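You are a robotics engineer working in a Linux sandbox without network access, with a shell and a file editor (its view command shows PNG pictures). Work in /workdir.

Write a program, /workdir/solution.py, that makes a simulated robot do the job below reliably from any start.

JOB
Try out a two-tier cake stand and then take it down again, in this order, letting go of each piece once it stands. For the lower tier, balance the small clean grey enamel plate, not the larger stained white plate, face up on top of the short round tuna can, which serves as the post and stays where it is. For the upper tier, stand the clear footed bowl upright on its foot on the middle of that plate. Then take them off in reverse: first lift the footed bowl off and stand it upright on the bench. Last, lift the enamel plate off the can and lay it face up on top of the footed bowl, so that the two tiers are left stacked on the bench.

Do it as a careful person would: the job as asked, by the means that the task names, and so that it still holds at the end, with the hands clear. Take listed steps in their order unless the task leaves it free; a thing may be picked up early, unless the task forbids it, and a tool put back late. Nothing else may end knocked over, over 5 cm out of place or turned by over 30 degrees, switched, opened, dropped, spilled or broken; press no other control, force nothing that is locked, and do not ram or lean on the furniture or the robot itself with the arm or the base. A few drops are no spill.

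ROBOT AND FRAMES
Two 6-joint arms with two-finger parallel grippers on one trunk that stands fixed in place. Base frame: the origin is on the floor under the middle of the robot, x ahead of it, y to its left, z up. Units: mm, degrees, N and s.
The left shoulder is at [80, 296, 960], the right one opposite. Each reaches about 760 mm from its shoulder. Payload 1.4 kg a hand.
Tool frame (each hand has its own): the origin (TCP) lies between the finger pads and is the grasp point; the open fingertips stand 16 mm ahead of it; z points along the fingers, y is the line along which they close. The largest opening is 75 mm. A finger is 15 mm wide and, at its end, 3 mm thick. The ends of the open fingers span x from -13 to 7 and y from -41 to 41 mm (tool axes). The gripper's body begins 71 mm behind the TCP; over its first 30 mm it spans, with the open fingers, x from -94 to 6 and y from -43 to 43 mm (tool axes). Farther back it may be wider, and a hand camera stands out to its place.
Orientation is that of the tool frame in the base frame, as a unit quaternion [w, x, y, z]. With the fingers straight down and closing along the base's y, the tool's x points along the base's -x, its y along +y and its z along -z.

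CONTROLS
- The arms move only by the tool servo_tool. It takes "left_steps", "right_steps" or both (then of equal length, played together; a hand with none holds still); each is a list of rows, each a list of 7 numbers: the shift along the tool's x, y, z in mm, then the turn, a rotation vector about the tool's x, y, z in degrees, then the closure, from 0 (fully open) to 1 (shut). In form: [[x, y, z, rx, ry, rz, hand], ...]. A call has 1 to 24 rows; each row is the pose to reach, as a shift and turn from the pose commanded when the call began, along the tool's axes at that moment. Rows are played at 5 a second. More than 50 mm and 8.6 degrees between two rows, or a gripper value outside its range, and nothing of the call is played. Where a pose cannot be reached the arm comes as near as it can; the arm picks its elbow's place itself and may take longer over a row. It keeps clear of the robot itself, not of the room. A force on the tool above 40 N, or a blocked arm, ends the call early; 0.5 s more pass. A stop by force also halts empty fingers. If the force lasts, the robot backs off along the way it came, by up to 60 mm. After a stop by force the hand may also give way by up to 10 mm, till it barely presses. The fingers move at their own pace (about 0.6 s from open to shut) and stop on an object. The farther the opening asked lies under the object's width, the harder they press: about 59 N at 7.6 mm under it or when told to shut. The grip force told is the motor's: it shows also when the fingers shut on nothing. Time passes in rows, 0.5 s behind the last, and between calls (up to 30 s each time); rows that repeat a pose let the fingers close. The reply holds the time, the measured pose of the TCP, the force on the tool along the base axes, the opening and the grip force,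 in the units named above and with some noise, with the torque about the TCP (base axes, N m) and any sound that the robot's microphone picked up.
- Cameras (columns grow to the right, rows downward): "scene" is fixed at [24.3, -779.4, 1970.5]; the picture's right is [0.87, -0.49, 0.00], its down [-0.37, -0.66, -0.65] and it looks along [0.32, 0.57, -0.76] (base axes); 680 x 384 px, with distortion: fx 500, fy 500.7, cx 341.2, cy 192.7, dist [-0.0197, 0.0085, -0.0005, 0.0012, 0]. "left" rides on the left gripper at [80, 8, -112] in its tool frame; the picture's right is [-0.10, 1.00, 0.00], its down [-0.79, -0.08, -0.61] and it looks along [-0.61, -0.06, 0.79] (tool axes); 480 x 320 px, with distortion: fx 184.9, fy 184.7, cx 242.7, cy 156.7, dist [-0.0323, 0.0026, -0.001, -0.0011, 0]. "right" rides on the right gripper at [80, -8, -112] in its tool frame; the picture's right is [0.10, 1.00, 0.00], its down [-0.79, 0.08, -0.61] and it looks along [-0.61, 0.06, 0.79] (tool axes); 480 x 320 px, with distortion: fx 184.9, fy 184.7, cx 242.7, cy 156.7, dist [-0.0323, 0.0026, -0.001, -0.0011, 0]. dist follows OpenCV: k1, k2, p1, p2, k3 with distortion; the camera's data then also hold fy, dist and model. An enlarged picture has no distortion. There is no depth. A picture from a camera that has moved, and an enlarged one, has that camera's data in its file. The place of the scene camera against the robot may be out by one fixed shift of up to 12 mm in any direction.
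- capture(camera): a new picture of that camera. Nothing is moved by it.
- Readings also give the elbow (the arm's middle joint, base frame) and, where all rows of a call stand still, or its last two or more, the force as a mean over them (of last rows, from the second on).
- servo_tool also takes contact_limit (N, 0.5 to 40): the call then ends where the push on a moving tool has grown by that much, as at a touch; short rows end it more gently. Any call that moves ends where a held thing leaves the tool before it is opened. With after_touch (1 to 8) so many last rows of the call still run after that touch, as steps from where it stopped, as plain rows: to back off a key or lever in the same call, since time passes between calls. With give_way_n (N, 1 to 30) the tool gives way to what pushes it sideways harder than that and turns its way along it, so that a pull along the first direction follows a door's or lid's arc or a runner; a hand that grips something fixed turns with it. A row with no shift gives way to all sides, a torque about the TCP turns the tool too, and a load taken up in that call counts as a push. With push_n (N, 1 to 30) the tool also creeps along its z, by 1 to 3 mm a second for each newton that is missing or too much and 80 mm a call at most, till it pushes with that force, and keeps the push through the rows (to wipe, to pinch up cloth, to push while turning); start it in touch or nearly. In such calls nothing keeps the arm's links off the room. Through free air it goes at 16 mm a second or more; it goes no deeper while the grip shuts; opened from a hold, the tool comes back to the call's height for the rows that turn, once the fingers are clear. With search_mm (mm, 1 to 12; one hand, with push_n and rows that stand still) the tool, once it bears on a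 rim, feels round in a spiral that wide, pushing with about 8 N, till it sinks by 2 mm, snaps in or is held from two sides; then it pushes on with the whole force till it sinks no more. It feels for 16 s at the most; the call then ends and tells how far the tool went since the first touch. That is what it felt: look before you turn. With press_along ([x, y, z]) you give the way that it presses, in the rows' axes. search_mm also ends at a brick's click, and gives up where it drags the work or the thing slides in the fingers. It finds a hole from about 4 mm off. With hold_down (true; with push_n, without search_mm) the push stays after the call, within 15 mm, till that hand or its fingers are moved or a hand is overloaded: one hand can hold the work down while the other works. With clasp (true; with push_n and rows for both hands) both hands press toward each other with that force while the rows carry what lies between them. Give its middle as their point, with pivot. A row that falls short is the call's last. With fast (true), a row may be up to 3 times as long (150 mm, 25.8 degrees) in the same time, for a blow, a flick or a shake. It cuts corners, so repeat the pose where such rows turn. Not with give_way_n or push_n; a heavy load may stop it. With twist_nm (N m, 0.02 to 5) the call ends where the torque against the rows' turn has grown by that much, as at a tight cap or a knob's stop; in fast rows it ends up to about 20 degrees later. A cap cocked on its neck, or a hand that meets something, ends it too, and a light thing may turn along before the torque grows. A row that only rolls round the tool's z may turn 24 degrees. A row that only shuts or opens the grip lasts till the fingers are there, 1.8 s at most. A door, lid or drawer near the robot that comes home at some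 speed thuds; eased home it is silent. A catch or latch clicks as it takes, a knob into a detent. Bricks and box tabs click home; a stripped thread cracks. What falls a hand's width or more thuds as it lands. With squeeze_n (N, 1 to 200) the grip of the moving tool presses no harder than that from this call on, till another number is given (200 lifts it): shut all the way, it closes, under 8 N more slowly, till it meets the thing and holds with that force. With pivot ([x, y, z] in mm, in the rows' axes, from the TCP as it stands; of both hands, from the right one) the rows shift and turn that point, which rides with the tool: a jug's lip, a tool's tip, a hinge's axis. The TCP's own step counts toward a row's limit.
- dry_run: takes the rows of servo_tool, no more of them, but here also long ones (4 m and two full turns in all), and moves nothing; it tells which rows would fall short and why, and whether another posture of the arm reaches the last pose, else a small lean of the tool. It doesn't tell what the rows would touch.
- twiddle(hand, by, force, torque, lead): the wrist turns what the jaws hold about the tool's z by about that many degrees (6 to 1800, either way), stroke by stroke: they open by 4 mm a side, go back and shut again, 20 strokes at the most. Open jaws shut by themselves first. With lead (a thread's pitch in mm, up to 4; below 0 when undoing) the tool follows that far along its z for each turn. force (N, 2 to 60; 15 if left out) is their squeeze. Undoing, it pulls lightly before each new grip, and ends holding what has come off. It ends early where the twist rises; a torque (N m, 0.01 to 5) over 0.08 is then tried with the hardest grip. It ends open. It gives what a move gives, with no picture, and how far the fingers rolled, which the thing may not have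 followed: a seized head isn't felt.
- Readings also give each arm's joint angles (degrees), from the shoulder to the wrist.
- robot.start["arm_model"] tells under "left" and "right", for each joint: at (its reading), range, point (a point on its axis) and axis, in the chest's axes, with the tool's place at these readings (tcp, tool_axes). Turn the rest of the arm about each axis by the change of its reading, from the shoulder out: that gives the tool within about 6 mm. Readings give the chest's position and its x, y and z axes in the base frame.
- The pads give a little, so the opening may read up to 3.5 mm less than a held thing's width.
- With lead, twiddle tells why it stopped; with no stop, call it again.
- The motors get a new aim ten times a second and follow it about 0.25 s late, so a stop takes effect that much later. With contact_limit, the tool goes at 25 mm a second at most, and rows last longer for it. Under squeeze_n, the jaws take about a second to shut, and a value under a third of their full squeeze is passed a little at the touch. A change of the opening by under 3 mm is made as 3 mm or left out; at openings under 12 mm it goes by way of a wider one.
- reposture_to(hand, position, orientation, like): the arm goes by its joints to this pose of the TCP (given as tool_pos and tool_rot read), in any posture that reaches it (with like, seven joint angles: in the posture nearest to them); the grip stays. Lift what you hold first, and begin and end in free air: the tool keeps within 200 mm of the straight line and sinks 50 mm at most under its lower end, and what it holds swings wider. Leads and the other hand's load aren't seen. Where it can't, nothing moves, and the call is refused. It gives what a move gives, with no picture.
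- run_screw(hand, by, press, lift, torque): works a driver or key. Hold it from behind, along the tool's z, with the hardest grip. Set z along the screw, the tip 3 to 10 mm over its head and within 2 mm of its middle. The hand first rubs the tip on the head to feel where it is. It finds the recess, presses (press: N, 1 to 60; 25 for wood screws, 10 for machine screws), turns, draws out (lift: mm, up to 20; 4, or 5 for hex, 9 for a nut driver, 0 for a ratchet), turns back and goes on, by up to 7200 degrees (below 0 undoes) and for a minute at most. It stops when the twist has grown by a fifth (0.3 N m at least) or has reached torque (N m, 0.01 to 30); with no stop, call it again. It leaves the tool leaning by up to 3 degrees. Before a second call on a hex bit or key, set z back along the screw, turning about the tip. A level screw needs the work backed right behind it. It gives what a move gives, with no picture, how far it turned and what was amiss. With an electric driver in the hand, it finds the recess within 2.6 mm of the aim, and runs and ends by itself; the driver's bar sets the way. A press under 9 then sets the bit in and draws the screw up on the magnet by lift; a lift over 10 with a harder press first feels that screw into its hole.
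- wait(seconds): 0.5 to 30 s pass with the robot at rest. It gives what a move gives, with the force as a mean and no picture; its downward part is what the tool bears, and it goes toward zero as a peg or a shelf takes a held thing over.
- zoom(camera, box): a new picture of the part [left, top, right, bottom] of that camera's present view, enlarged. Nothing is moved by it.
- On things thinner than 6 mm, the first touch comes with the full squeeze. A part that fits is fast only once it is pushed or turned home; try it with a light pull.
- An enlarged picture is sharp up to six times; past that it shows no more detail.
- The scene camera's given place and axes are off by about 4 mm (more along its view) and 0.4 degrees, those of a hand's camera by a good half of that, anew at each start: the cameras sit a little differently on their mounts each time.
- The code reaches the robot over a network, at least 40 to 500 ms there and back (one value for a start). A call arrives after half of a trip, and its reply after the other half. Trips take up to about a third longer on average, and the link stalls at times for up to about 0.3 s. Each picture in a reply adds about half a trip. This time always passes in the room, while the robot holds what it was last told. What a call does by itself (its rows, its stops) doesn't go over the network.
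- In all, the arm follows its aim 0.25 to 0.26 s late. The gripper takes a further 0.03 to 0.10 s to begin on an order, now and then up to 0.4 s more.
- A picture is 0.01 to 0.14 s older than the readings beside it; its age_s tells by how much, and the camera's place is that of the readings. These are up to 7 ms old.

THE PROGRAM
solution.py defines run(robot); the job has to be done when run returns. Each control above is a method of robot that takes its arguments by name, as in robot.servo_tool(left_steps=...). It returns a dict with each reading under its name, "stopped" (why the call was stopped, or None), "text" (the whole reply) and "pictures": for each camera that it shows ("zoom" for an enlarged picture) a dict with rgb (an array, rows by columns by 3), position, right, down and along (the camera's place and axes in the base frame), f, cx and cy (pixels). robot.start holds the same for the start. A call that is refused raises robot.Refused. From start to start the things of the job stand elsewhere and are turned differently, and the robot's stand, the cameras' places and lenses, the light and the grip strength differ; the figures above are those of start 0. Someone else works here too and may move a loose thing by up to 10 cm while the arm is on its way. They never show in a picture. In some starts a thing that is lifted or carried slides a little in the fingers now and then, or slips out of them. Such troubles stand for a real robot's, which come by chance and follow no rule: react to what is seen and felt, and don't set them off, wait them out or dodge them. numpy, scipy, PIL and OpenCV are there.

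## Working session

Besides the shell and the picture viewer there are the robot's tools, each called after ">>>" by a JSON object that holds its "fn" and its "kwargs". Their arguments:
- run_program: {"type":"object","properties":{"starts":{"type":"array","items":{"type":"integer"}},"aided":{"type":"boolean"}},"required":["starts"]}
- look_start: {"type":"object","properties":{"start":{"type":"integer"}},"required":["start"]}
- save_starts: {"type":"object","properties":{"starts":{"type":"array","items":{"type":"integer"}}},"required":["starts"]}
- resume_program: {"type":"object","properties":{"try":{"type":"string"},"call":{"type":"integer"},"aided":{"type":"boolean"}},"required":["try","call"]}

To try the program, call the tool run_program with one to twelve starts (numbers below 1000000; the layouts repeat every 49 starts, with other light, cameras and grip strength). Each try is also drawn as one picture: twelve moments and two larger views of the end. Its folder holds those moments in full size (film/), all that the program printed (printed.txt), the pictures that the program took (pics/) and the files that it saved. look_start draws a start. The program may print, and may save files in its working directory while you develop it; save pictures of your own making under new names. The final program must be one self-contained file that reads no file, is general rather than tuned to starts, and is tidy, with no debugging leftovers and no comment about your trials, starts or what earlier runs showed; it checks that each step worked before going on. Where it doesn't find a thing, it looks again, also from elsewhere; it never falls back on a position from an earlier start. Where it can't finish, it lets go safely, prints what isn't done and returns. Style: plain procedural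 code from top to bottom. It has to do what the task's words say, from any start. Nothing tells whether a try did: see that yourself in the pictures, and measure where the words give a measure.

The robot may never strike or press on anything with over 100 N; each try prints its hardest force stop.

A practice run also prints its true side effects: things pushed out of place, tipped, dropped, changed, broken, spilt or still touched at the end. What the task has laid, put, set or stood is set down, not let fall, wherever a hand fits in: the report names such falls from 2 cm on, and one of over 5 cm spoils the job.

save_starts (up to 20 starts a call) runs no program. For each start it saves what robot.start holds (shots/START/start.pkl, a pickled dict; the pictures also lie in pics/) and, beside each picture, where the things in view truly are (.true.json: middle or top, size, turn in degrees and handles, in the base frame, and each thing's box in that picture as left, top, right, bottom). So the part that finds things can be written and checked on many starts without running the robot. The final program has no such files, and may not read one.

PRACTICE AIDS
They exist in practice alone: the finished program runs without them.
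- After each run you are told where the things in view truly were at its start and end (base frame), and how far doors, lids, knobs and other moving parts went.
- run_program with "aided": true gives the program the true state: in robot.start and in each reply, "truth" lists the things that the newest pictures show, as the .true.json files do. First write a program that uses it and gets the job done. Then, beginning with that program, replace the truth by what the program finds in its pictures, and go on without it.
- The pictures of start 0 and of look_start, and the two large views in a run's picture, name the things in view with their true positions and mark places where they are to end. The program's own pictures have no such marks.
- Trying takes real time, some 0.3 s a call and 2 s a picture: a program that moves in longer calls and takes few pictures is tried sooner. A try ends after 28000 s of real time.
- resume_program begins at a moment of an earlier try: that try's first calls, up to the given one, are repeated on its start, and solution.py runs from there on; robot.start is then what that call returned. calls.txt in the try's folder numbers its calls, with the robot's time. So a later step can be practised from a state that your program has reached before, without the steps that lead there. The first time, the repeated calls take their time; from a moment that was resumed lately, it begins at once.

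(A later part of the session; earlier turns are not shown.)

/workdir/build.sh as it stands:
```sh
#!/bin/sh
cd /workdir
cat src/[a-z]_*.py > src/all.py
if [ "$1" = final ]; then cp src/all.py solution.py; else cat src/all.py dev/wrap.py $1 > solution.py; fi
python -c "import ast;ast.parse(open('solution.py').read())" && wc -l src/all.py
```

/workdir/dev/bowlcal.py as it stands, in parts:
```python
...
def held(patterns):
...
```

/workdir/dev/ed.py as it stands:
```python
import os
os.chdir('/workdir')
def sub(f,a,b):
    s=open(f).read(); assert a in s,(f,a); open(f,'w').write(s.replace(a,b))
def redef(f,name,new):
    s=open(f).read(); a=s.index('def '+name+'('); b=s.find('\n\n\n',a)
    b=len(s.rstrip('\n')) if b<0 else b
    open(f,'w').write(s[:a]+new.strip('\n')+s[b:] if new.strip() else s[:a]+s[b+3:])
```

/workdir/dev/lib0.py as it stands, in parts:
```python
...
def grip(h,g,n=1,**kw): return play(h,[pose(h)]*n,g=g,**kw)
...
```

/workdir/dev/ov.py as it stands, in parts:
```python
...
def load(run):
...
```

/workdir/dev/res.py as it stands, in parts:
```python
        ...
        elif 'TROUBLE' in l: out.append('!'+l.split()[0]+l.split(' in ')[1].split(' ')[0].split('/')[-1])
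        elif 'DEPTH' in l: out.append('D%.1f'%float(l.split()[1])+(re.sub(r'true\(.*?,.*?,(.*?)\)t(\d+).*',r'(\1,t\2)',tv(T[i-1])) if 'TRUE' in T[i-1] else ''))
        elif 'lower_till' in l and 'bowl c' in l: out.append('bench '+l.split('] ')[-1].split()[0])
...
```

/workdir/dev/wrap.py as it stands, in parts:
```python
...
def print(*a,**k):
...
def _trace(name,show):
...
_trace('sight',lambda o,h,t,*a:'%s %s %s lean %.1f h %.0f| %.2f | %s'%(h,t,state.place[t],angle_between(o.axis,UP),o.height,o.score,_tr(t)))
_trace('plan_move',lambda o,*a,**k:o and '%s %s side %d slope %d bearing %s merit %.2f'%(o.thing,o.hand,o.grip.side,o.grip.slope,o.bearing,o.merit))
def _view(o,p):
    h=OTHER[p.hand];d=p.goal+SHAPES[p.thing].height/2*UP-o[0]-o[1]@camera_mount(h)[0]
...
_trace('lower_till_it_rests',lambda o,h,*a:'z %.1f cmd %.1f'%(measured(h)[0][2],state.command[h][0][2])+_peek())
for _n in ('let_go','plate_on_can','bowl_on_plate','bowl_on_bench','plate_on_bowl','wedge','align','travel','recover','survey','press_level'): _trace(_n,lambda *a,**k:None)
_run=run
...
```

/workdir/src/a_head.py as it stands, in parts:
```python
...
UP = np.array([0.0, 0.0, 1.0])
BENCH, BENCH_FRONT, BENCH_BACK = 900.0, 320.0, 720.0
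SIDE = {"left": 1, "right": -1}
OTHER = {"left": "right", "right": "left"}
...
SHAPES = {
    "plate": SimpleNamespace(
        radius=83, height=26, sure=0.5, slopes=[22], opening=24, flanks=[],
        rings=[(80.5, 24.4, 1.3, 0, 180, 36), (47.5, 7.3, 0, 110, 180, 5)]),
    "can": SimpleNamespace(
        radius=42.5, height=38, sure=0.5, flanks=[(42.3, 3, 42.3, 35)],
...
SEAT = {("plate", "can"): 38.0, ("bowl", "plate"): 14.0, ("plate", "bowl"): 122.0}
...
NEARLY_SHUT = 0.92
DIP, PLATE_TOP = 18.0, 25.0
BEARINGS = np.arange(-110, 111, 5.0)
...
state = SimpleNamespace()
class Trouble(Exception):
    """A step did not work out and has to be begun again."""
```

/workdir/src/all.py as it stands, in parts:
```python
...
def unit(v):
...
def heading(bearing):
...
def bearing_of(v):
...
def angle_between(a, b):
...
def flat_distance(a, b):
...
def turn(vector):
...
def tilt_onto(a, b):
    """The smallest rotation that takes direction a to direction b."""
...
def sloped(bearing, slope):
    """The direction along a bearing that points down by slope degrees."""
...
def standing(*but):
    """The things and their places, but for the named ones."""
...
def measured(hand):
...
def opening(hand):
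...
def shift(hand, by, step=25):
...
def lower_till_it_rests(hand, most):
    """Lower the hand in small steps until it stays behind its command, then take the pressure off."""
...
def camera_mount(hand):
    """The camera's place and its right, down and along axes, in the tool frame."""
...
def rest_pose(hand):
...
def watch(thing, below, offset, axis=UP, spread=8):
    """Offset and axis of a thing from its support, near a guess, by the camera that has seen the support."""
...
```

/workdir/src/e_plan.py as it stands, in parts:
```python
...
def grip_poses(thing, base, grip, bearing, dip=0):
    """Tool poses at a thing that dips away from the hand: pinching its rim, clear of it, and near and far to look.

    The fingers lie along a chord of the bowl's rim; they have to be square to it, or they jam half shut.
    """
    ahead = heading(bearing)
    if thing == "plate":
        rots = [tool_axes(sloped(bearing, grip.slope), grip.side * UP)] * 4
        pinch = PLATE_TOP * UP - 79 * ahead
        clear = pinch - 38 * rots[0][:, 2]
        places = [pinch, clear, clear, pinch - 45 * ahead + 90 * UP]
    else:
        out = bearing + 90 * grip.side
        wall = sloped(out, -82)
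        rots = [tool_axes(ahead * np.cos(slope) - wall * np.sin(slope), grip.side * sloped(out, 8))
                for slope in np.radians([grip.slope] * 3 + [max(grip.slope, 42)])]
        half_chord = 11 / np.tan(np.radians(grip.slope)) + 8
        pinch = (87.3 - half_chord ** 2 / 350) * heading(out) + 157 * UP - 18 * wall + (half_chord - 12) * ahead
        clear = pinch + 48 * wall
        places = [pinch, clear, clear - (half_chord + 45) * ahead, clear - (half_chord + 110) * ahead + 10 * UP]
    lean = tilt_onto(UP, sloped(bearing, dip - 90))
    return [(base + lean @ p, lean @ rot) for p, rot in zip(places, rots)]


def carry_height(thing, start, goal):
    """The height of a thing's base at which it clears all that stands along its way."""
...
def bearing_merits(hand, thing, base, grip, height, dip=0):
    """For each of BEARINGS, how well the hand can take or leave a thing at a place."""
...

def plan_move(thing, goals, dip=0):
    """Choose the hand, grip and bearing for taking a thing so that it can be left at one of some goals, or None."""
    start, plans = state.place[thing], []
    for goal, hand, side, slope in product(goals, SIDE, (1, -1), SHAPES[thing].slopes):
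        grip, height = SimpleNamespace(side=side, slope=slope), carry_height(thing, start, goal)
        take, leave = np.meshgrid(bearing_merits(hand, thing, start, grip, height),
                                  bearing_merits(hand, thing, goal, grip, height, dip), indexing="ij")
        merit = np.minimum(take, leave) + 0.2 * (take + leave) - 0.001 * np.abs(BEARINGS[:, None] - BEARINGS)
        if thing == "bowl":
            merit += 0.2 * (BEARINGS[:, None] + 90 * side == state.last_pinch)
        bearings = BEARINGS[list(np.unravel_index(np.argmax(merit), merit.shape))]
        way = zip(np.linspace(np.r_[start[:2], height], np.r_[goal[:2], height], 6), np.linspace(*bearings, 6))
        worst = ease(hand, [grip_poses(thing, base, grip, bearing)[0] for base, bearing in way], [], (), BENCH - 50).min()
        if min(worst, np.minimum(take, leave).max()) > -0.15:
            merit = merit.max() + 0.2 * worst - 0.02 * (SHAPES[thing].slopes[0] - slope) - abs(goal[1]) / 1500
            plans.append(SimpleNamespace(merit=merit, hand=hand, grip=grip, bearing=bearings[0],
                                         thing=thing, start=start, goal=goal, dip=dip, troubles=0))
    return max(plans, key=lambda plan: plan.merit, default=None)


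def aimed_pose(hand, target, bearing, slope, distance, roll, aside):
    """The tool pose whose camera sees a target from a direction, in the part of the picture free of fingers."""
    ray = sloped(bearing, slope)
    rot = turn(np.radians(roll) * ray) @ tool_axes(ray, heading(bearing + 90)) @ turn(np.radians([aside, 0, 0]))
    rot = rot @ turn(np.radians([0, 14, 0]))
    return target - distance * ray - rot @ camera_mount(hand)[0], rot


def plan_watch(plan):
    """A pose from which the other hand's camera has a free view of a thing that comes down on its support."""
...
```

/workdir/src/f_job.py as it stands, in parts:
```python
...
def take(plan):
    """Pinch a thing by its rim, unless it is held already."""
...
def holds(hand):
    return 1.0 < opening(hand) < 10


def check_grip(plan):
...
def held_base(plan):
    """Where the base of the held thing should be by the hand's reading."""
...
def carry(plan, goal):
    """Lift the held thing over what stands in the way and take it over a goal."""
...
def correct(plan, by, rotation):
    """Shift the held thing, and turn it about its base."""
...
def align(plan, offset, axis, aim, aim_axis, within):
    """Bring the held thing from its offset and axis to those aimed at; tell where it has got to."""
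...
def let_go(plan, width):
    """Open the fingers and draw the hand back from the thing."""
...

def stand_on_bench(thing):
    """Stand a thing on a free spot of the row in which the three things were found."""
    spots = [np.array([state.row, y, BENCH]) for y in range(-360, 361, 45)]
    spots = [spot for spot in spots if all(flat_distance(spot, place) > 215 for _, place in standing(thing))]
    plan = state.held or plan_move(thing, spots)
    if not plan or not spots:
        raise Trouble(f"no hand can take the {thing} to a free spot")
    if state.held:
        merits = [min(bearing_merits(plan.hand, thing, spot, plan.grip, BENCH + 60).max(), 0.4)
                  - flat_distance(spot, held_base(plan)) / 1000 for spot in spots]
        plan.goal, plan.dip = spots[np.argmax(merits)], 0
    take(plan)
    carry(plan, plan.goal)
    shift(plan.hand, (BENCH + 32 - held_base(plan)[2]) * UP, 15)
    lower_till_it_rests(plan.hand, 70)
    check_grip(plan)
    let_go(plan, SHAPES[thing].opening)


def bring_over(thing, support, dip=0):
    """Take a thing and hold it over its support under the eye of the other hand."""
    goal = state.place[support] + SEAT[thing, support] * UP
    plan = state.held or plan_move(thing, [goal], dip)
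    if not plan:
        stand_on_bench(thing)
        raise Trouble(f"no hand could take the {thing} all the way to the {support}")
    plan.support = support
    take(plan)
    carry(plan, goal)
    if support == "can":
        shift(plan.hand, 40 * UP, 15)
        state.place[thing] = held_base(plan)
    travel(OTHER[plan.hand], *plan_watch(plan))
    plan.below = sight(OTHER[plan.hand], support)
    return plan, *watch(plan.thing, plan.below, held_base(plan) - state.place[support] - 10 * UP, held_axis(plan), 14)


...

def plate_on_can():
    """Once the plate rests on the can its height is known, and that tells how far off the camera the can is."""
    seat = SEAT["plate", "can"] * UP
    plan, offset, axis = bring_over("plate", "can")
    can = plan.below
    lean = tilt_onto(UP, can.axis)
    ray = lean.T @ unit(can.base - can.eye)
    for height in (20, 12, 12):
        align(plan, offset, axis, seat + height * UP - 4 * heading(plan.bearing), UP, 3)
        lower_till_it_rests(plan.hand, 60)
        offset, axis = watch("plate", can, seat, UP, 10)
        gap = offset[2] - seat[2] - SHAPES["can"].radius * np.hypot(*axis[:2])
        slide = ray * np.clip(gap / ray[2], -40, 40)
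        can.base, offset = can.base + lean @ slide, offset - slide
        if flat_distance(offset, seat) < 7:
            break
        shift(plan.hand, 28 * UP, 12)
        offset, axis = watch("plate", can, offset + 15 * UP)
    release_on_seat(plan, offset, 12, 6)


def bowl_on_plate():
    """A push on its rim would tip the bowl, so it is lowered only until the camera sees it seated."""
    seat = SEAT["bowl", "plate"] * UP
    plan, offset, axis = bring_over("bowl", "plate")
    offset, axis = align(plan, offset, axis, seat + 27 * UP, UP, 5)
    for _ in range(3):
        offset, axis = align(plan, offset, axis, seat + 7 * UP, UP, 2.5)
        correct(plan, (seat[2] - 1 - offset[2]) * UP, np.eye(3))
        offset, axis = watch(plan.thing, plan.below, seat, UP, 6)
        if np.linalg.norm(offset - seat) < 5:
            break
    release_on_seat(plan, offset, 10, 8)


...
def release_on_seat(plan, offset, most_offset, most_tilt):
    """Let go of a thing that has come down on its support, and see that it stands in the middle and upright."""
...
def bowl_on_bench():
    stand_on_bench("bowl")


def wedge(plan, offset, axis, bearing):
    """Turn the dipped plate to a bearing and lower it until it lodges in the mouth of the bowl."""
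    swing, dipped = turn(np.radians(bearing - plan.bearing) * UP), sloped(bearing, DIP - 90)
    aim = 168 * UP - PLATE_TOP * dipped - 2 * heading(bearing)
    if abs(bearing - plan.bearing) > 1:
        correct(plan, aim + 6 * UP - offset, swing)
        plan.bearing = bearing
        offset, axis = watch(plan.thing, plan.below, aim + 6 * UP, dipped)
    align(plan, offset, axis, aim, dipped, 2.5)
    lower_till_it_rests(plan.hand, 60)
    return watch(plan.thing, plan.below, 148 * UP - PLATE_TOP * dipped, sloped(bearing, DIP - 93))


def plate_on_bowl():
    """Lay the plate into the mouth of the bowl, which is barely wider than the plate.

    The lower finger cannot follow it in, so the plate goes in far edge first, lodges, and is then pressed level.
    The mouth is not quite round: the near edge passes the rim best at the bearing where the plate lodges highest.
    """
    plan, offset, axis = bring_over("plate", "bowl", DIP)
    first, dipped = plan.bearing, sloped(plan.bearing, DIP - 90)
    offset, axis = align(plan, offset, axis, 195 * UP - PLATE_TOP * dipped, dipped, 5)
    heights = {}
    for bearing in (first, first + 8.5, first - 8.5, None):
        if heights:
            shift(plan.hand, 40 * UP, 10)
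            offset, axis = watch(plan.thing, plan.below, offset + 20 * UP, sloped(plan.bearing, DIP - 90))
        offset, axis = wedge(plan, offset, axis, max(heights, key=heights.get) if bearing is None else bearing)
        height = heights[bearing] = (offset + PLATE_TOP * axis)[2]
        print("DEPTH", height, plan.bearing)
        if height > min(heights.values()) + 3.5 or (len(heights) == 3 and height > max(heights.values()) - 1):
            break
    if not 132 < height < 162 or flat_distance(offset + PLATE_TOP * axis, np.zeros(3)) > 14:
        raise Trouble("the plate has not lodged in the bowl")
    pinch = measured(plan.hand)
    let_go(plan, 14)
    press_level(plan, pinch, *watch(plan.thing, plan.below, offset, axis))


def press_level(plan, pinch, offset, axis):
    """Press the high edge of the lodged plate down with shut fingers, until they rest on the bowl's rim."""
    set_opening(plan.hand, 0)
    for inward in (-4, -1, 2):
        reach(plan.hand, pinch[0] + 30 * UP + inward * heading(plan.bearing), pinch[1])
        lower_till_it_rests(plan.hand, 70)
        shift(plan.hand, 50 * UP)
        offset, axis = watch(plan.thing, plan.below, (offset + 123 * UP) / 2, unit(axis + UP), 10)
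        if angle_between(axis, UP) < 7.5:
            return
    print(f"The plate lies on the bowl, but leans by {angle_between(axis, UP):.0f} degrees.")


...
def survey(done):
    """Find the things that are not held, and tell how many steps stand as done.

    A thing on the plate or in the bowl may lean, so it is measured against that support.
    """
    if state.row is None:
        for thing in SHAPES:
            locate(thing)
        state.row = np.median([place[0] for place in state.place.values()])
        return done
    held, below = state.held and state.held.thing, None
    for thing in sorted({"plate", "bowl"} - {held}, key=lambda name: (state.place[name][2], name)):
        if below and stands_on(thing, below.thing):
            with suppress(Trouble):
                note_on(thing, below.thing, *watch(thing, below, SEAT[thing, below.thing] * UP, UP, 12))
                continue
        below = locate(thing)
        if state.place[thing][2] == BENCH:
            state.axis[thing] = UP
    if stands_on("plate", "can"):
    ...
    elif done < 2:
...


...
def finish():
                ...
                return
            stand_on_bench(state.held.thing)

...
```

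```bash
cd /workdir
python - <<'E'
exec(open('dev/ed.py').read())
f='src/f_job.py'
sub(f,'return 1.0 < opening(hand) < 10','return 1 < opening(hand) < 14')
redef(f,'plate_on_can','''
def plate_on_can():
    """The arm springs forward as the can takes the load, so the plate is aimed a little short.

    A resting plate that seems far too high or low shows that the can is nearer or farther than it looked;
    one that is a little high has its far edge on something else.
    """
    seat = SEAT["plate", "can"] * UP
    plan, offset, axis = bring_over("plate", "can")
    can = plan.below
    for short in (7, 12, 12):
        align(plan, offset, axis, seat + 18 * UP - short * heading(plan.bearing), UP, 3)
        lower_till_it_rests(plan.hand, 60)
        offset, axis = watch("plate", can, seat, UP, 10)
        gap = offset[2] - seat[2] - SHAPES["can"].radius * np.hypot(*axis[:2])
        if abs(gap) > 8:
            ray = can.base - can.eye
            slide = ray * gap / np.dot(ray, can.axis)
            can.base, offset = can.base + slide, offset - tilt_onto(can.axis, UP) @ slide
        if flat_distance(offset, seat) < 9 and not 4.5 < gap <= 8:
            release_on_seat(plan, offset, 14, 6)
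            return
        shift(plan.hand, 32 * UP, 12)
        offset, axis = watch("plate", can, offset + 15 * UP)
    raise Trouble("the plate does not come to rest on the middle of the can")
''')
sub('src/e_plan.py','''def plan_move(thing, goals, dip=0):''','''def plan_move(thing, start, goals, dip=0):''')
sub('src/e_plan.py','''    start, plans = state.place[thing], []
''','''    plans = []
''')
redef(f,'stand_on_bench','''
def free_spots(thing):
    """Places on the front of the bench, where the things were found, that are clear of the other two."""
    spots = [np.array([state.row, y, BENCH]) for y in range(-360, 361, 45)]
    return [spot for spot in spots if all(flat_distance(spot, place) > 215 for _, place in standing(thing))]


def stand_on_bench(thing, spots):
    """Stand a thing on one of some spots."""
    plan = state.held or plan_move(thing, state.place[thing], spots)
    if not plan or not spots:
        raise Trouble(f"no hand can take the {thing} to a free spot")
    if state.held:
        merits = [min(bearing_merits(plan.hand, thing, spot, plan.grip, BENCH + 60).max(), 0.4)
                  - flat_distance(spot, held_base(plan)) / 1000 for spot in spots]
        plan.goal, plan.dip = spots[np.argmax(merits)], 0
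    take(plan)
    carry(plan, plan.goal)
    shift(plan.hand, (BENCH + 32 - held_base(plan)[2]) * UP, 15)
    lower_till_it_rests(plan.hand, 70)
    check_grip(plan)
    let_go(plan, SHAPES[thing].opening)
''')
sub(f,'''    plan = state.held or plan_move(thing, [goal], dip)
    if not plan:
        stand_on_bench(thing)
''','''    plan = state.held or plan_move(thing, state.place[thing], [goal], dip)
    if not plan:
        onward = [plan for plan in (plan_move(thing, spot, [goal], dip) for spot in free_spots(thing)) if plan]
        best = max((plan.merit for plan in onward), default=0)
        stand_on_bench(thing, [plan.start for plan in onward if plan.merit > best - 0.4])
''')
sub(f,'''    stand_on_bench("bowl")
''','''    stand_on_bench("bowl", free_spots("bowl"))
''')
sub(f,'stand_on_bench(state.held.thing)','stand_on_bench(state.held.thing, free_spots(state.held.thing))')
sub(f,'state.row = np.median([place[0] for place in state.place.values()])','state.row = min(np.median([place[0] for place in state.place.values()]), 490)')
redef(f,'wedge','''
def wedge(plan, offset, axis, bearing):
    """Turn the dipped plate to a bearing and lower it until it lodges in the mouth of the bowl."""
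    swing, dipped = turn(np.radians(bearing - plan.bearing) * UP), sloped(bearing, DIP - 90)
    aim = 168 * UP - PLATE_TOP * dipped - 2 * heading(bearing)
    if bearing != plan.bearing:
        shift(plan.hand, 40 * UP, 10)
        offset, axis = watch("plate", plan.below, offset + 20 * UP, sloped(plan.bearing, DIP - 90))
        correct(plan, aim + 6 * UP - offset, swing)
        plan.bearing = bearing
        offset, axis = watch("plate", plan.below, aim + 6 * UP, dipped)
    align(plan, offset, axis, aim, dipped, 2.5)
    lower_till_it_rests(plan.hand, 60)
    return watch("plate", plan.below, 148 * UP - PLATE_TOP * dipped, sloped(bearing, DIP - 93))
''')
redef(f,'plate_on_bowl','''
def plate_on_bowl():
    """Lay the plate into the mouth of the bowl, which is barely wider than the plate.

    The lower finger cannot follow it in, so the plate goes in far edge first, lodges, and is then pressed level.
    The mouth has flats: the near edge passes the rim best at the bearing where the plate lodges highest,
    which is found from three bearings a third of a flat apart.
    """
    plan, offset, axis = bring_over("plate", "bowl", DIP)
    first, dipped = plan.bearing, sloped(plan.bearing, DIP - 90)
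    offset, axis = align(plan, offset, axis, 195 * UP - PLATE_TOP * dipped, dipped, 5)
    wave = 0
    for share in (0, 1 / 3, -1 / 3):
        offset, axis = wedge(plan, offset, axis, first + share * FLAT)
        wave += (offset + PLATE_TOP * axis)[2] * np.exp(2j * np.pi * share)
    best = first + FLAT * np.angle(wave) / (2 * np.pi)
    if abs(best - plan.bearing) > 1.5:
        offset, axis = wedge(plan, offset, axis, best)
    top = offset + PLATE_TOP * axis
    if not 132 < top[2] < 162 or flat_distance(top, np.zeros(3)) > 14:
        raise Trouble("the plate has not lodged in the bowl")
    pinch = measured(plan.hand)
    let_go(plan, 14)
    press_level(plan, pinch, *watch("plate", plan.below, offset, axis))
''')
sub('src/a_head.py','DIP, PLATE_TOP = 18.0, 25.0','DIP, PLATE_TOP, FLAT = 18.0, 25.0, 360 / 14')
s=open(f).read()
s=s.replace('offset, axis = watch(plan.thing, plan.below, seat, UP, 6)','offset, axis = watch("bowl", plan.below, seat, UP, 6)').replace('watch(plan.thing, plan.below, (offset + 123','watch("plate", plan.below, (offset + 123')
open(f,'w').write(s)
sub('dev/wrap.py',"for _n in ('let_go'","def _depth(o,p,*a): print('DEPTH',(o[0]+PLATE_TOP*o[1])[2],p.bearing)\n_trace('wedge',_depth)\nfor _n in ('let_go'")
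sub('dev/wrap.py',"'plate_on_bowl','wedge','align'","'plate_on_bowl','align'")
sub('dev/res.py',"out.append('D%.1f'%float(l.split()[1])+","out.append('D%.1f@%.0f'%(float(l.split()[1]),float(l.split()[2]))+")
E
cat > dev/plans.py <<'E'
import sys,json,glob,time
sys.path.insert(0,'/workdir/src')
from all import *
import all as A
np.set_printoptions(precision=0,suppress=True,linewidth=200)
N={'enamel plate':'plate','can of tuna':'can','footed trifle bowl':'bowl'}
def layout(s):
    out={}
    for f in glob.glob(f'/workdir/shots/{s}/**/*.true.json',recursive=True):
        d=json.load(open(f)); d=d['things'] if isinstance(d,dict) else d
        for t in d:
            if t['name'] in N: out[N[t['name']]]=np.r_[t['centre'][:2],900.]
    return out
state.lens={h:dict(f=185,fy=185,cx=240,cy=160,dist=[-.03,0,0,0,0]) for h in SIDE}
A.measured=lambda h:rest_pose(h);A.opening=lambda h:6
if __name__=='__main__':
  for s in map(int,sys.argv[1:]) if sys.argv[1:] else range(49):
    state.place=layout(s); state.row=min(np.median([p[0] for p in state.place.values()]),490); line=f'{s:2d}';state.last_pinch=None
    for thing,support in (('plate','can'),('bowl','plate'),('bowl',None),('plate','bowl')):
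        goal=state.place[support]+SEAT[thing,support]*UP if support else None; dip=DIP if support=="bowl" else 0
        try:
            p=plan_move(thing,state.place[thing],[goal] if support else free_spots(thing),dip)
            if not p and support:
                on=[q for q in (plan_move(thing,sp,[goal],dip) for sp in free_spots(thing)) if q]; best=max(q.merit for q in on)
                r=plan_move(thing,state.place[thing],[q.start for q in on if q.merit>best-.4]); line+=f'|RELAY {r.hand[0]} {r.merit:.1f} y{r.goal[1]:.0f}'
                state.place[thing]=r.goal; p=plan_move(thing,r.goal,[goal],dip)
            goal=p.goal;ht=carry_height(thing,p.start,goal);b0=p.bearing
            p.bearing=BEARINGS[np.argmax(bearing_merits(p.hand,thing,goal,p.grip,ht,p.dip)-.001*abs(BEARINGS-b0))];p.goal=goal
            line+=f'|{p.hand[0]}{p.grip.side:+d} {p.grip.slope} {p.merit:.1f}'+('' if support else ' y%.0f'%goal[1])
            if thing=='bowl': state.last_pinch=p.bearing+90*p.grip.side
            if support:
                p.support=support;hb=np.r_[goal[:2],ht];state.place[thing]=hb;state.command={p.hand:grip_poses(thing,hb,p.grip,p.bearing)[0]}
                o=plan_watch(p);h=OTHER[p.hand];d=goal+SHAPES[thing].height/2*UP-o[0]-o[1]@camera_mount(h)[0];line+=' W%.0f,%.0f,%.0f'%(bearing_of(d)-p.bearing,90-angle_between(-unit(d),UP),np.linalg.norm(d))
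        except (Trouble,AttributeError,ValueError) as e: line+='| NONE'
        state.place[thing]=goal
    print(line,flush=True)
E
./build.sh; time python dev/plans.py
```

```text
1119 src/all.py
 0|l-1 22 1.5 W85,29,300|r-1 40 1.3 W-100,22,300|r-1 40 1.4 y-270|r+1 22 1.4 W-110,36,300
 1|l-1 22 1.5 W50,36,300|r-1 22 1.0 W-90,22,300|r-1 22 1.0 y-270|r-1 22 1.4 W-110,36,300
 2|l+1 22 1.5 W90,29,300|r-1 22 -0.5 W-60,22,300|l+1 22 0.9 y-90|l-1 22 1.5 W100,36,300
 3|l-1 22 1.6 W85,29,300|r-1 40 1.3 W-105,22,300|r-1 40 1.4 y-270|r-1 22 1.4 W-110,36,300
 4|l-1 22 1.5 W85,29,300|r-1 40 1.3 W-100,22,300|r-1 40 1.4 y-270|r+1 22 1.4 W-110,36,300
 5|l-1 22 1.6 W95,29,300|r+1 40 1.3 W-120,22,300|r+1 40 1.4 y-225|r+1 22 1.4 W-115,36,300
 6|l-1 22 1.5 W70,29,300|r-1 40 1.3 W-85,22,300|r-1 40 1.3 y-315|r+1 22 1.4 W-105,36,300
 7|l-1 22 1.5 W65,29,300|r-1 30 1.1 W-75,22,300|r-1 30 1.2 y-270|r-1 22 1.4 W-110,36,300
 8|l-1 22 1.5 W80,29,300|r-1 22 -0.5 W-60,22,300|l+1 22 0.9 y-90|l-1 22 1.5 W100,36,300
 9|l-1 22 1.5 W60,29,300|r-1 22 0.9 W-60,22,300|r-1 22 1.1 y-180|r-1 22 1.4 W-105,36,300
10|l+1 22 1.5 W65,36,300|l+1 22 0.2 W50,22,300|l+1 30 1.2 y315|l+1 22 1.3 W105,29,360
11|l-1 22 1.5 W90,29,300|r-1 50 1.5 W-90,22,300|r-1 50 1.5 y-315|r-1 22 1.3 W-105,29,360
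12|l-1 22 1.6 W60,29,300|r-1 22 0.4 W-45,22,300|l+1 22 0.6 y225|l+1 22 1.4 W115,36,300
13|l-1 22 1.5 W75,29,300|r-1 40 1.3 W-90,22,300|r-1 40 1.3 y-360|r+1 22 1.3 W-100,29,360
14|l-1 22 1.5 W95,29,300|r-1 30 1.1 W-95,22,300|r-1 30 1.2 y-180|r-1 22 1.4 W-105,36,300
15|r+1 22 1.6 W-140,29,300|r-1 40 1.4 W-105,22,300|r-1 40 1.4 y-225|r-1 22 1.4 W-115,36,300
16|l-1 22 1.5 W50,36,300|r-1 30 1.1 W-95,22,300|r-1 30 1.2 y-270|r-1 22 1.4 W-110,36,300
17|l-1 22 1.5 W70,29,300|r-1 40 1.3 W-95,22,300|r-1 40 1.4 y-270|r-1 22 1.4 W-110,36,300
18|l-1 22 1.6 W95,29,300|r-1 40 1.3 W-85,22,300|r-1 40 1.4 y-225|r+1 22 1.4 W-115,36,300
19|l-1 22 1.5 W95,29,300|r+1 50 1.4 W-100,22,300|r+1 30 1.3 y45|r+1 22 1.5 W-130,36,300
20|l-1 22 1.5 W55,36,300|r-1 30 1.1 W-90,22,300|r-1 30 1.2 y-315|r-1 22 1.3 W-105,36,300
21|r-1 22 1.6 W-110,29,300|r-1 30 1.1 W-90,22,300|r-1 30 1.2 y-225|r-1 22 1.4 W-115,36,300
22|l-1 22 1.6 W75,29,300|r-1 30 1.1 W-70,22,300|r-1 30 1.2 y-225|r-1 22 1.4 W-115,36,300
23|l+1 22 1.5 W65,29,300| NONE|l+1 30 0.9 y315|l+1 22 1.3 W105,29,360
24|l-1 22 1.5 W65,29,300|r-1 40 1.3 W-85,22,300|r-1 40 1.4 y-225|r+1 22 1.4 W-115,36,300
25|l-1 22 1.5 W65,29,300|r-1 30 1.1 W-90,22,300|r-1 30 1.2 y-315|r+1 22 1.3 W-105,29,360
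26|l-1 22 1.4 W50,36,300|r-1 22 0.9 W-70,22,300|r-1 22 1.2 y0|r+1 22 1.6 W-125,36,300
27|l-1 22 1.6 W60,29,300|r-1 30 1.0 W-45,22,300|r-1 30 1.1 y-225|r+1 22 1.4 W-115,36,300
28|l-1 22 1.5 W55,29,300|r-1 22 0.9 W-50,22,300|r-1 22 1.0 y-180|r-1 22 1.4 W-105,36,300
29|l-1 22 1.6 W60,29,300|r-1 30 1.1 W-55,22,300|r-1 30 1.2 y-225|r-1 22 1.4 W-115,36,300
30|l-1 22 1.5 W55,29,300|r-1 40 1.3 W-80,22,300|r-1 40 1.3 y-315|r+1 22 1.3 W-105,36,300
31|l-1 22 1.5 W65,29,300|r-1 30 1.1 W-95,22,300|r-1 30 1.2 y-270|r+1 22 1.4 W-110,36,300
32|l-1 22 1.5 W80,29,300|r-1 50 1.5 W-90,22,300|r-1 50 1.5 y-360|r-1 22 1.3 W-95,29,360
33|r+1 22 1.6 W-110,29,300|r-1 22 1.0 W-65,22,300|r-1 22 1.1 y-225|r-1 22 1.4 W-115,36,300
34|l+1 22 1.5 W85,29,300|r-1 40 1.3 W-65,22,300|r-1 40 1.3 y-315|r+1 22 1.4 W-105,29,360
35|l+1 22 1.5 W105,43,300|RELAY r 1.5 y-90|l-1 22 0.6 W110,22,360|l-1 22 0.9 y-90|l-1 22 1.5 W100,36,300
36|l-1 22 1.5 W70,29,300|r-1 22 0.9 W-65,22,300|l+1 40 1.1 y360|l+1 22 1.3 W100,29,360
37|l-1 22 1.5 W75,29,300|r-1 50 1.4 W-75,22,300|r-1 50 1.5 y-315|r-1 22 1.4 W-105,29,360
38|l-1 22 1.5 W55,29,300|r-1 30 1.1 W-95,22,300|r-1 30 1.2 y-315|r+1 22 1.3 W-105,29,360
39|r-1 22 1.5 W-115,29,300|r-1 40 1.3 W-100,22,300|r-1 40 1.4 y-315|r+1 22 1.4 W-105,36,300
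40|l-1 22 1.5 W50,36,300|r-1 30 1.1 W-85,22,300|r-1 30 1.2 y-315|r-1 22 1.3 W-105,29,360
41|l+1 22 1.5 W70,29,300|r-1 40 1.3 W-85,22,300|r-1 40 1.4 y-270|r-1 22 1.4 W-110,36,300
42|l-1 22 1.5 W55,29,300|r-1 22 1.0 W-75,22,300|l+1 40 1.1 y315|l+1 22 1.4 W105,29,360
43|l-1 22 1.6 W95,29,300|r-1 30 1.2 W-110,22,300|r-1 30 1.2 y-225|r-1 22 1.4 W-115,36,300
44|l-1 22 1.6 W65,29,300|r-1 30 1.2 W-105,22,300|r-1 30 1.2 y-225|r-1 22 1.4 W-115,36,300
45|l-1 22 1.6 W65,29,300|r-1 30 1.2 W-100,22,300|r-1 30 1.2 y-270|r+1 22 1.4 W-110,36,300
46|r+1 22 1.5 W-95,29,300|r-1 22 -0.5 W-50,22,300|l+1 22 0.8 y315|l+1 22 1.3 W105,29,360
47|l-1 22 1.5 W65,29,300|RELAY r 1.5 y-90|l+1 22 0.9 W50,22,300|l+1 22 1.1 y-90|l-1 22 1.5 W100,36,300
48|l-1 22 1.5 W50,36,300|r-1 30 1.1 W-80,22,300|r-1 30 1.1 y-315|r+1 22 1.3 W-105,29,360
real	6m57.456s
user	6m54.452s
sys	0m2.581s
```

```bash
cd /workdir; python - <<'E'
exec(open('dev/ed.py').read())
f='src/f_job.py'
sub('src/e_plan.py','''        clear = pinch + 48 * wall
        places = [pinch, clear, clear - (half_chord + 45) * ahead, clear - (half_chord + 110) * ahead + 10 * UP]''','''        clear = pinch + 48 * wall - 30 * ahead
        places = [pinch, clear, clear - (half_chord + 15) * ahead, clear - (half_chord + 80) * ahead + 10 * UP]''')
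redef(f,'free_spots','')
sub('src/e_plan.py','''def aimed_pose(''','''def free_spots(thing):
    """Places on the front of the bench, where the things were found, that are clear of the other two."""
    spots = [np.array([state.row, y, BENCH]) for y in range(-360, 361, 30)]
    return [spot for spot in spots if all(flat_distance(spot, place) > 205 for _, place in standing(thing))]


def plan_to_bench(thing):
    """A plan for standing a thing on a free spot, with the hand that holds it if one does."""
    plan, spots = state.held, free_spots(thing)
    if not plan:
        return plan_move(thing, state.place[thing], spots)
    plan.dip = 0
    plan.goal = max(spots, key=lambda spot: min(bearing_merits(plan.hand, thing, spot, plan.grip, BENCH + 60).max(), 0.4)
                    - flat_distance(spot, state.place[thing]) / 1000)
    return plan


def plan_relay(thing, goal, dip):
    """A plan for moving a thing to a spot from which a hand can easily take it on to a goal, or None."""
    onward = [plan_move(thing, spot, [goal], dip) for spot in free_spots(thing)]
    relays = [(plan_move(thing, state.place[thing], [plan.start]), plan) for plan in onward if plan]
    merits = [(min(first.merit, second.merit), first) for first, second in relays if first]
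    return max(merits, key=lambda pair: pair[0], default=(-np.inf, None))


def aimed_pose(''')
sub('src/e_plan.py','''"""A plan for moving a thing to a spot from which a hand can easily take it on to a goal, or None."""''','''"""The merit of the best way to a goal by way of a free spot, and the plan for its first half."""''')
redef(f,'stand_on_bench','''
def stand_on_bench(plan):
    if not plan:
        raise Trouble("no hand can reach far enough")
    take(plan)
    carry(plan, plan.goal)
    shift(plan.hand, (BENCH + 32 - held_base(plan)[2]) * UP, 15)
    lower_till_it_rests(plan.hand, 70)
    check_grip(plan)
    let_go(plan, SHAPES[plan.thing].opening)
''')
sub(f,'''    if not plan:
        onward = [plan for plan in (plan_move(thing, spot, [goal], dip) for spot in free_spots(thing)) if plan]
        best = max((plan.merit for plan in onward), default=0)
        stand_on_bench(thing, [plan.start for plan in onward if plan.merit > best - 0.4])
        raise Trouble(f"no hand could take the {thing} all the way to the {support}")
''','''    if not state.held and (not plan or plan.merit < 0.2):
        merit, relay = plan_relay(thing, goal, dip)
        if not plan or merit > plan.merit + 0.5:
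            stand_on_bench(relay)
            raise Trouble(f"the {thing} has to change hands on its way to the {support}")
''')
sub(f,'stand_on_bench("bowl", free_spots("bowl"))','stand_on_bench(plan_to_bench("bowl"))')
sub(f,'stand_on_bench(state.held.thing, free_spots(state.held.thing))','stand_on_bench(plan_to_bench(state.held.thing))')
sub('dev/plans.py','''            if not p and support:
                on=[q for q in (plan_move(thing,sp,[goal],dip) for sp in free_spots(thing)) if q]; best=max(q.merit for q in on)
                r=plan_move(thing,state.place[thing],[q.start for q in on if q.merit>best-.4]); line+=f'|RELAY {r.hand[0]} {r.merit:.1f} y{r.goal[1]:.0f}'
                state.place[thing]=r.goal; p=plan_move(thing,r.goal,[goal],dip)
''','''            if support and (not p or p.merit<.2):
              m,r=plan_relay(thing,goal,dip)
              if not p or m>p.merit+.5:
                line+=f'|({p and round(p.merit,1)})RELAY {r.hand[0]} {r.merit:.1f} y{r.goal[1]:.0f}'
                state.place[thing]=r.goal; p=plan_move(thing,r.goal,[goal],dip)
''')
sub('dev/wrap.py',"_trace('plan_move',lambda o,*a,**k:o and '%s %s side %d slope %d bearing %s merit %.2f'%(o.thing,o.hand,o.grip.side,o.grip.slope,o.bearing,o.merit))\n","""_take=take
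def take(o):
    if not state.held: print('[%d]'%state.robot.n,'plan_move','%s %s side %d slope %d bearing %s merit %.2f'%(o.thing,o.hand,o.grip.side,o.grip.slope,o.bearing,o.merit))
    _take(o)
""")
E
./build.sh; (time python dev/plans.py 2 8 10 12 23) & python dev/plans.py 35 36 46 47 9; wait
```

```text
1132 src/all.py
 2|l+1 22 1.5 W90,29,300|(-0.5)RELAY r 1.5 y-60|l-1 22 0.9 W95,22,360|l-1 22 1.1 y-60|l+1 22 1.5 W100,36,300
35|l+1 22 1.5 W105,43,300|(None)RELAY r 1.5 y-60|l-1 22 0.7 W110,22,360|l-1 22 0.9 y-60|l+1 22 1.5 W100,36,300
36|l-1 22 1.5 W70,29,300|r-1 22 0.9 W-65,22,300|l+1 40 1.1 y330|l+1 22 1.3 W100,29,360
 8|l-1 22 1.5 W80,29,300|(-0.5)RELAY r 1.5 y-60|l-1 22 0.9 W110,22,430|l-1 22 1.1 y-60|l+1 22 1.5 W100,36,300
10|l+1 22 1.5 W65,36,300|l+1 22 0.2 W50,22,300|l+1 30 1.2 y300|l+1 22 1.4 W105,29,360
46|r+1 22 1.5 W-95,29,300|(-0.5)RELAY r 1.5 y-120|l+1 22 0.5 W45,22,300|l+1 22 1.0 y270|l+1 22 1.3 W110,36,300
12|l-1 22 1.6 W60,29,300|r-1 22 0.4 W-45,22,300|l+1 22 0.7 y210|l+1 22 1.4 W115,36,300
47|l-1 22 1.5 W65,29,300|(None)RELAY r 1.5 y-90|l+1 22 0.9 W50,22,300|l+1 22 1.1 y-90|l-1 22 1.5 W100,36,300
23|l+1 22 1.5 W65,29,300|(None)RELAY r 1.5 y-90|l+1 22 0.9 W50,22,300|l+1 22 1.1 y-90|l-1 22 1.5 W100,36,300
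 9|l-1 22 1.5 W60,29,300|r-1 22 0.9 W-60,22,300|r-1 22 1.1 y-150|l+1 22 1.4 W115,36,300
real	1m46.081s
user	1m44.613s
sys	0m0.321s
```

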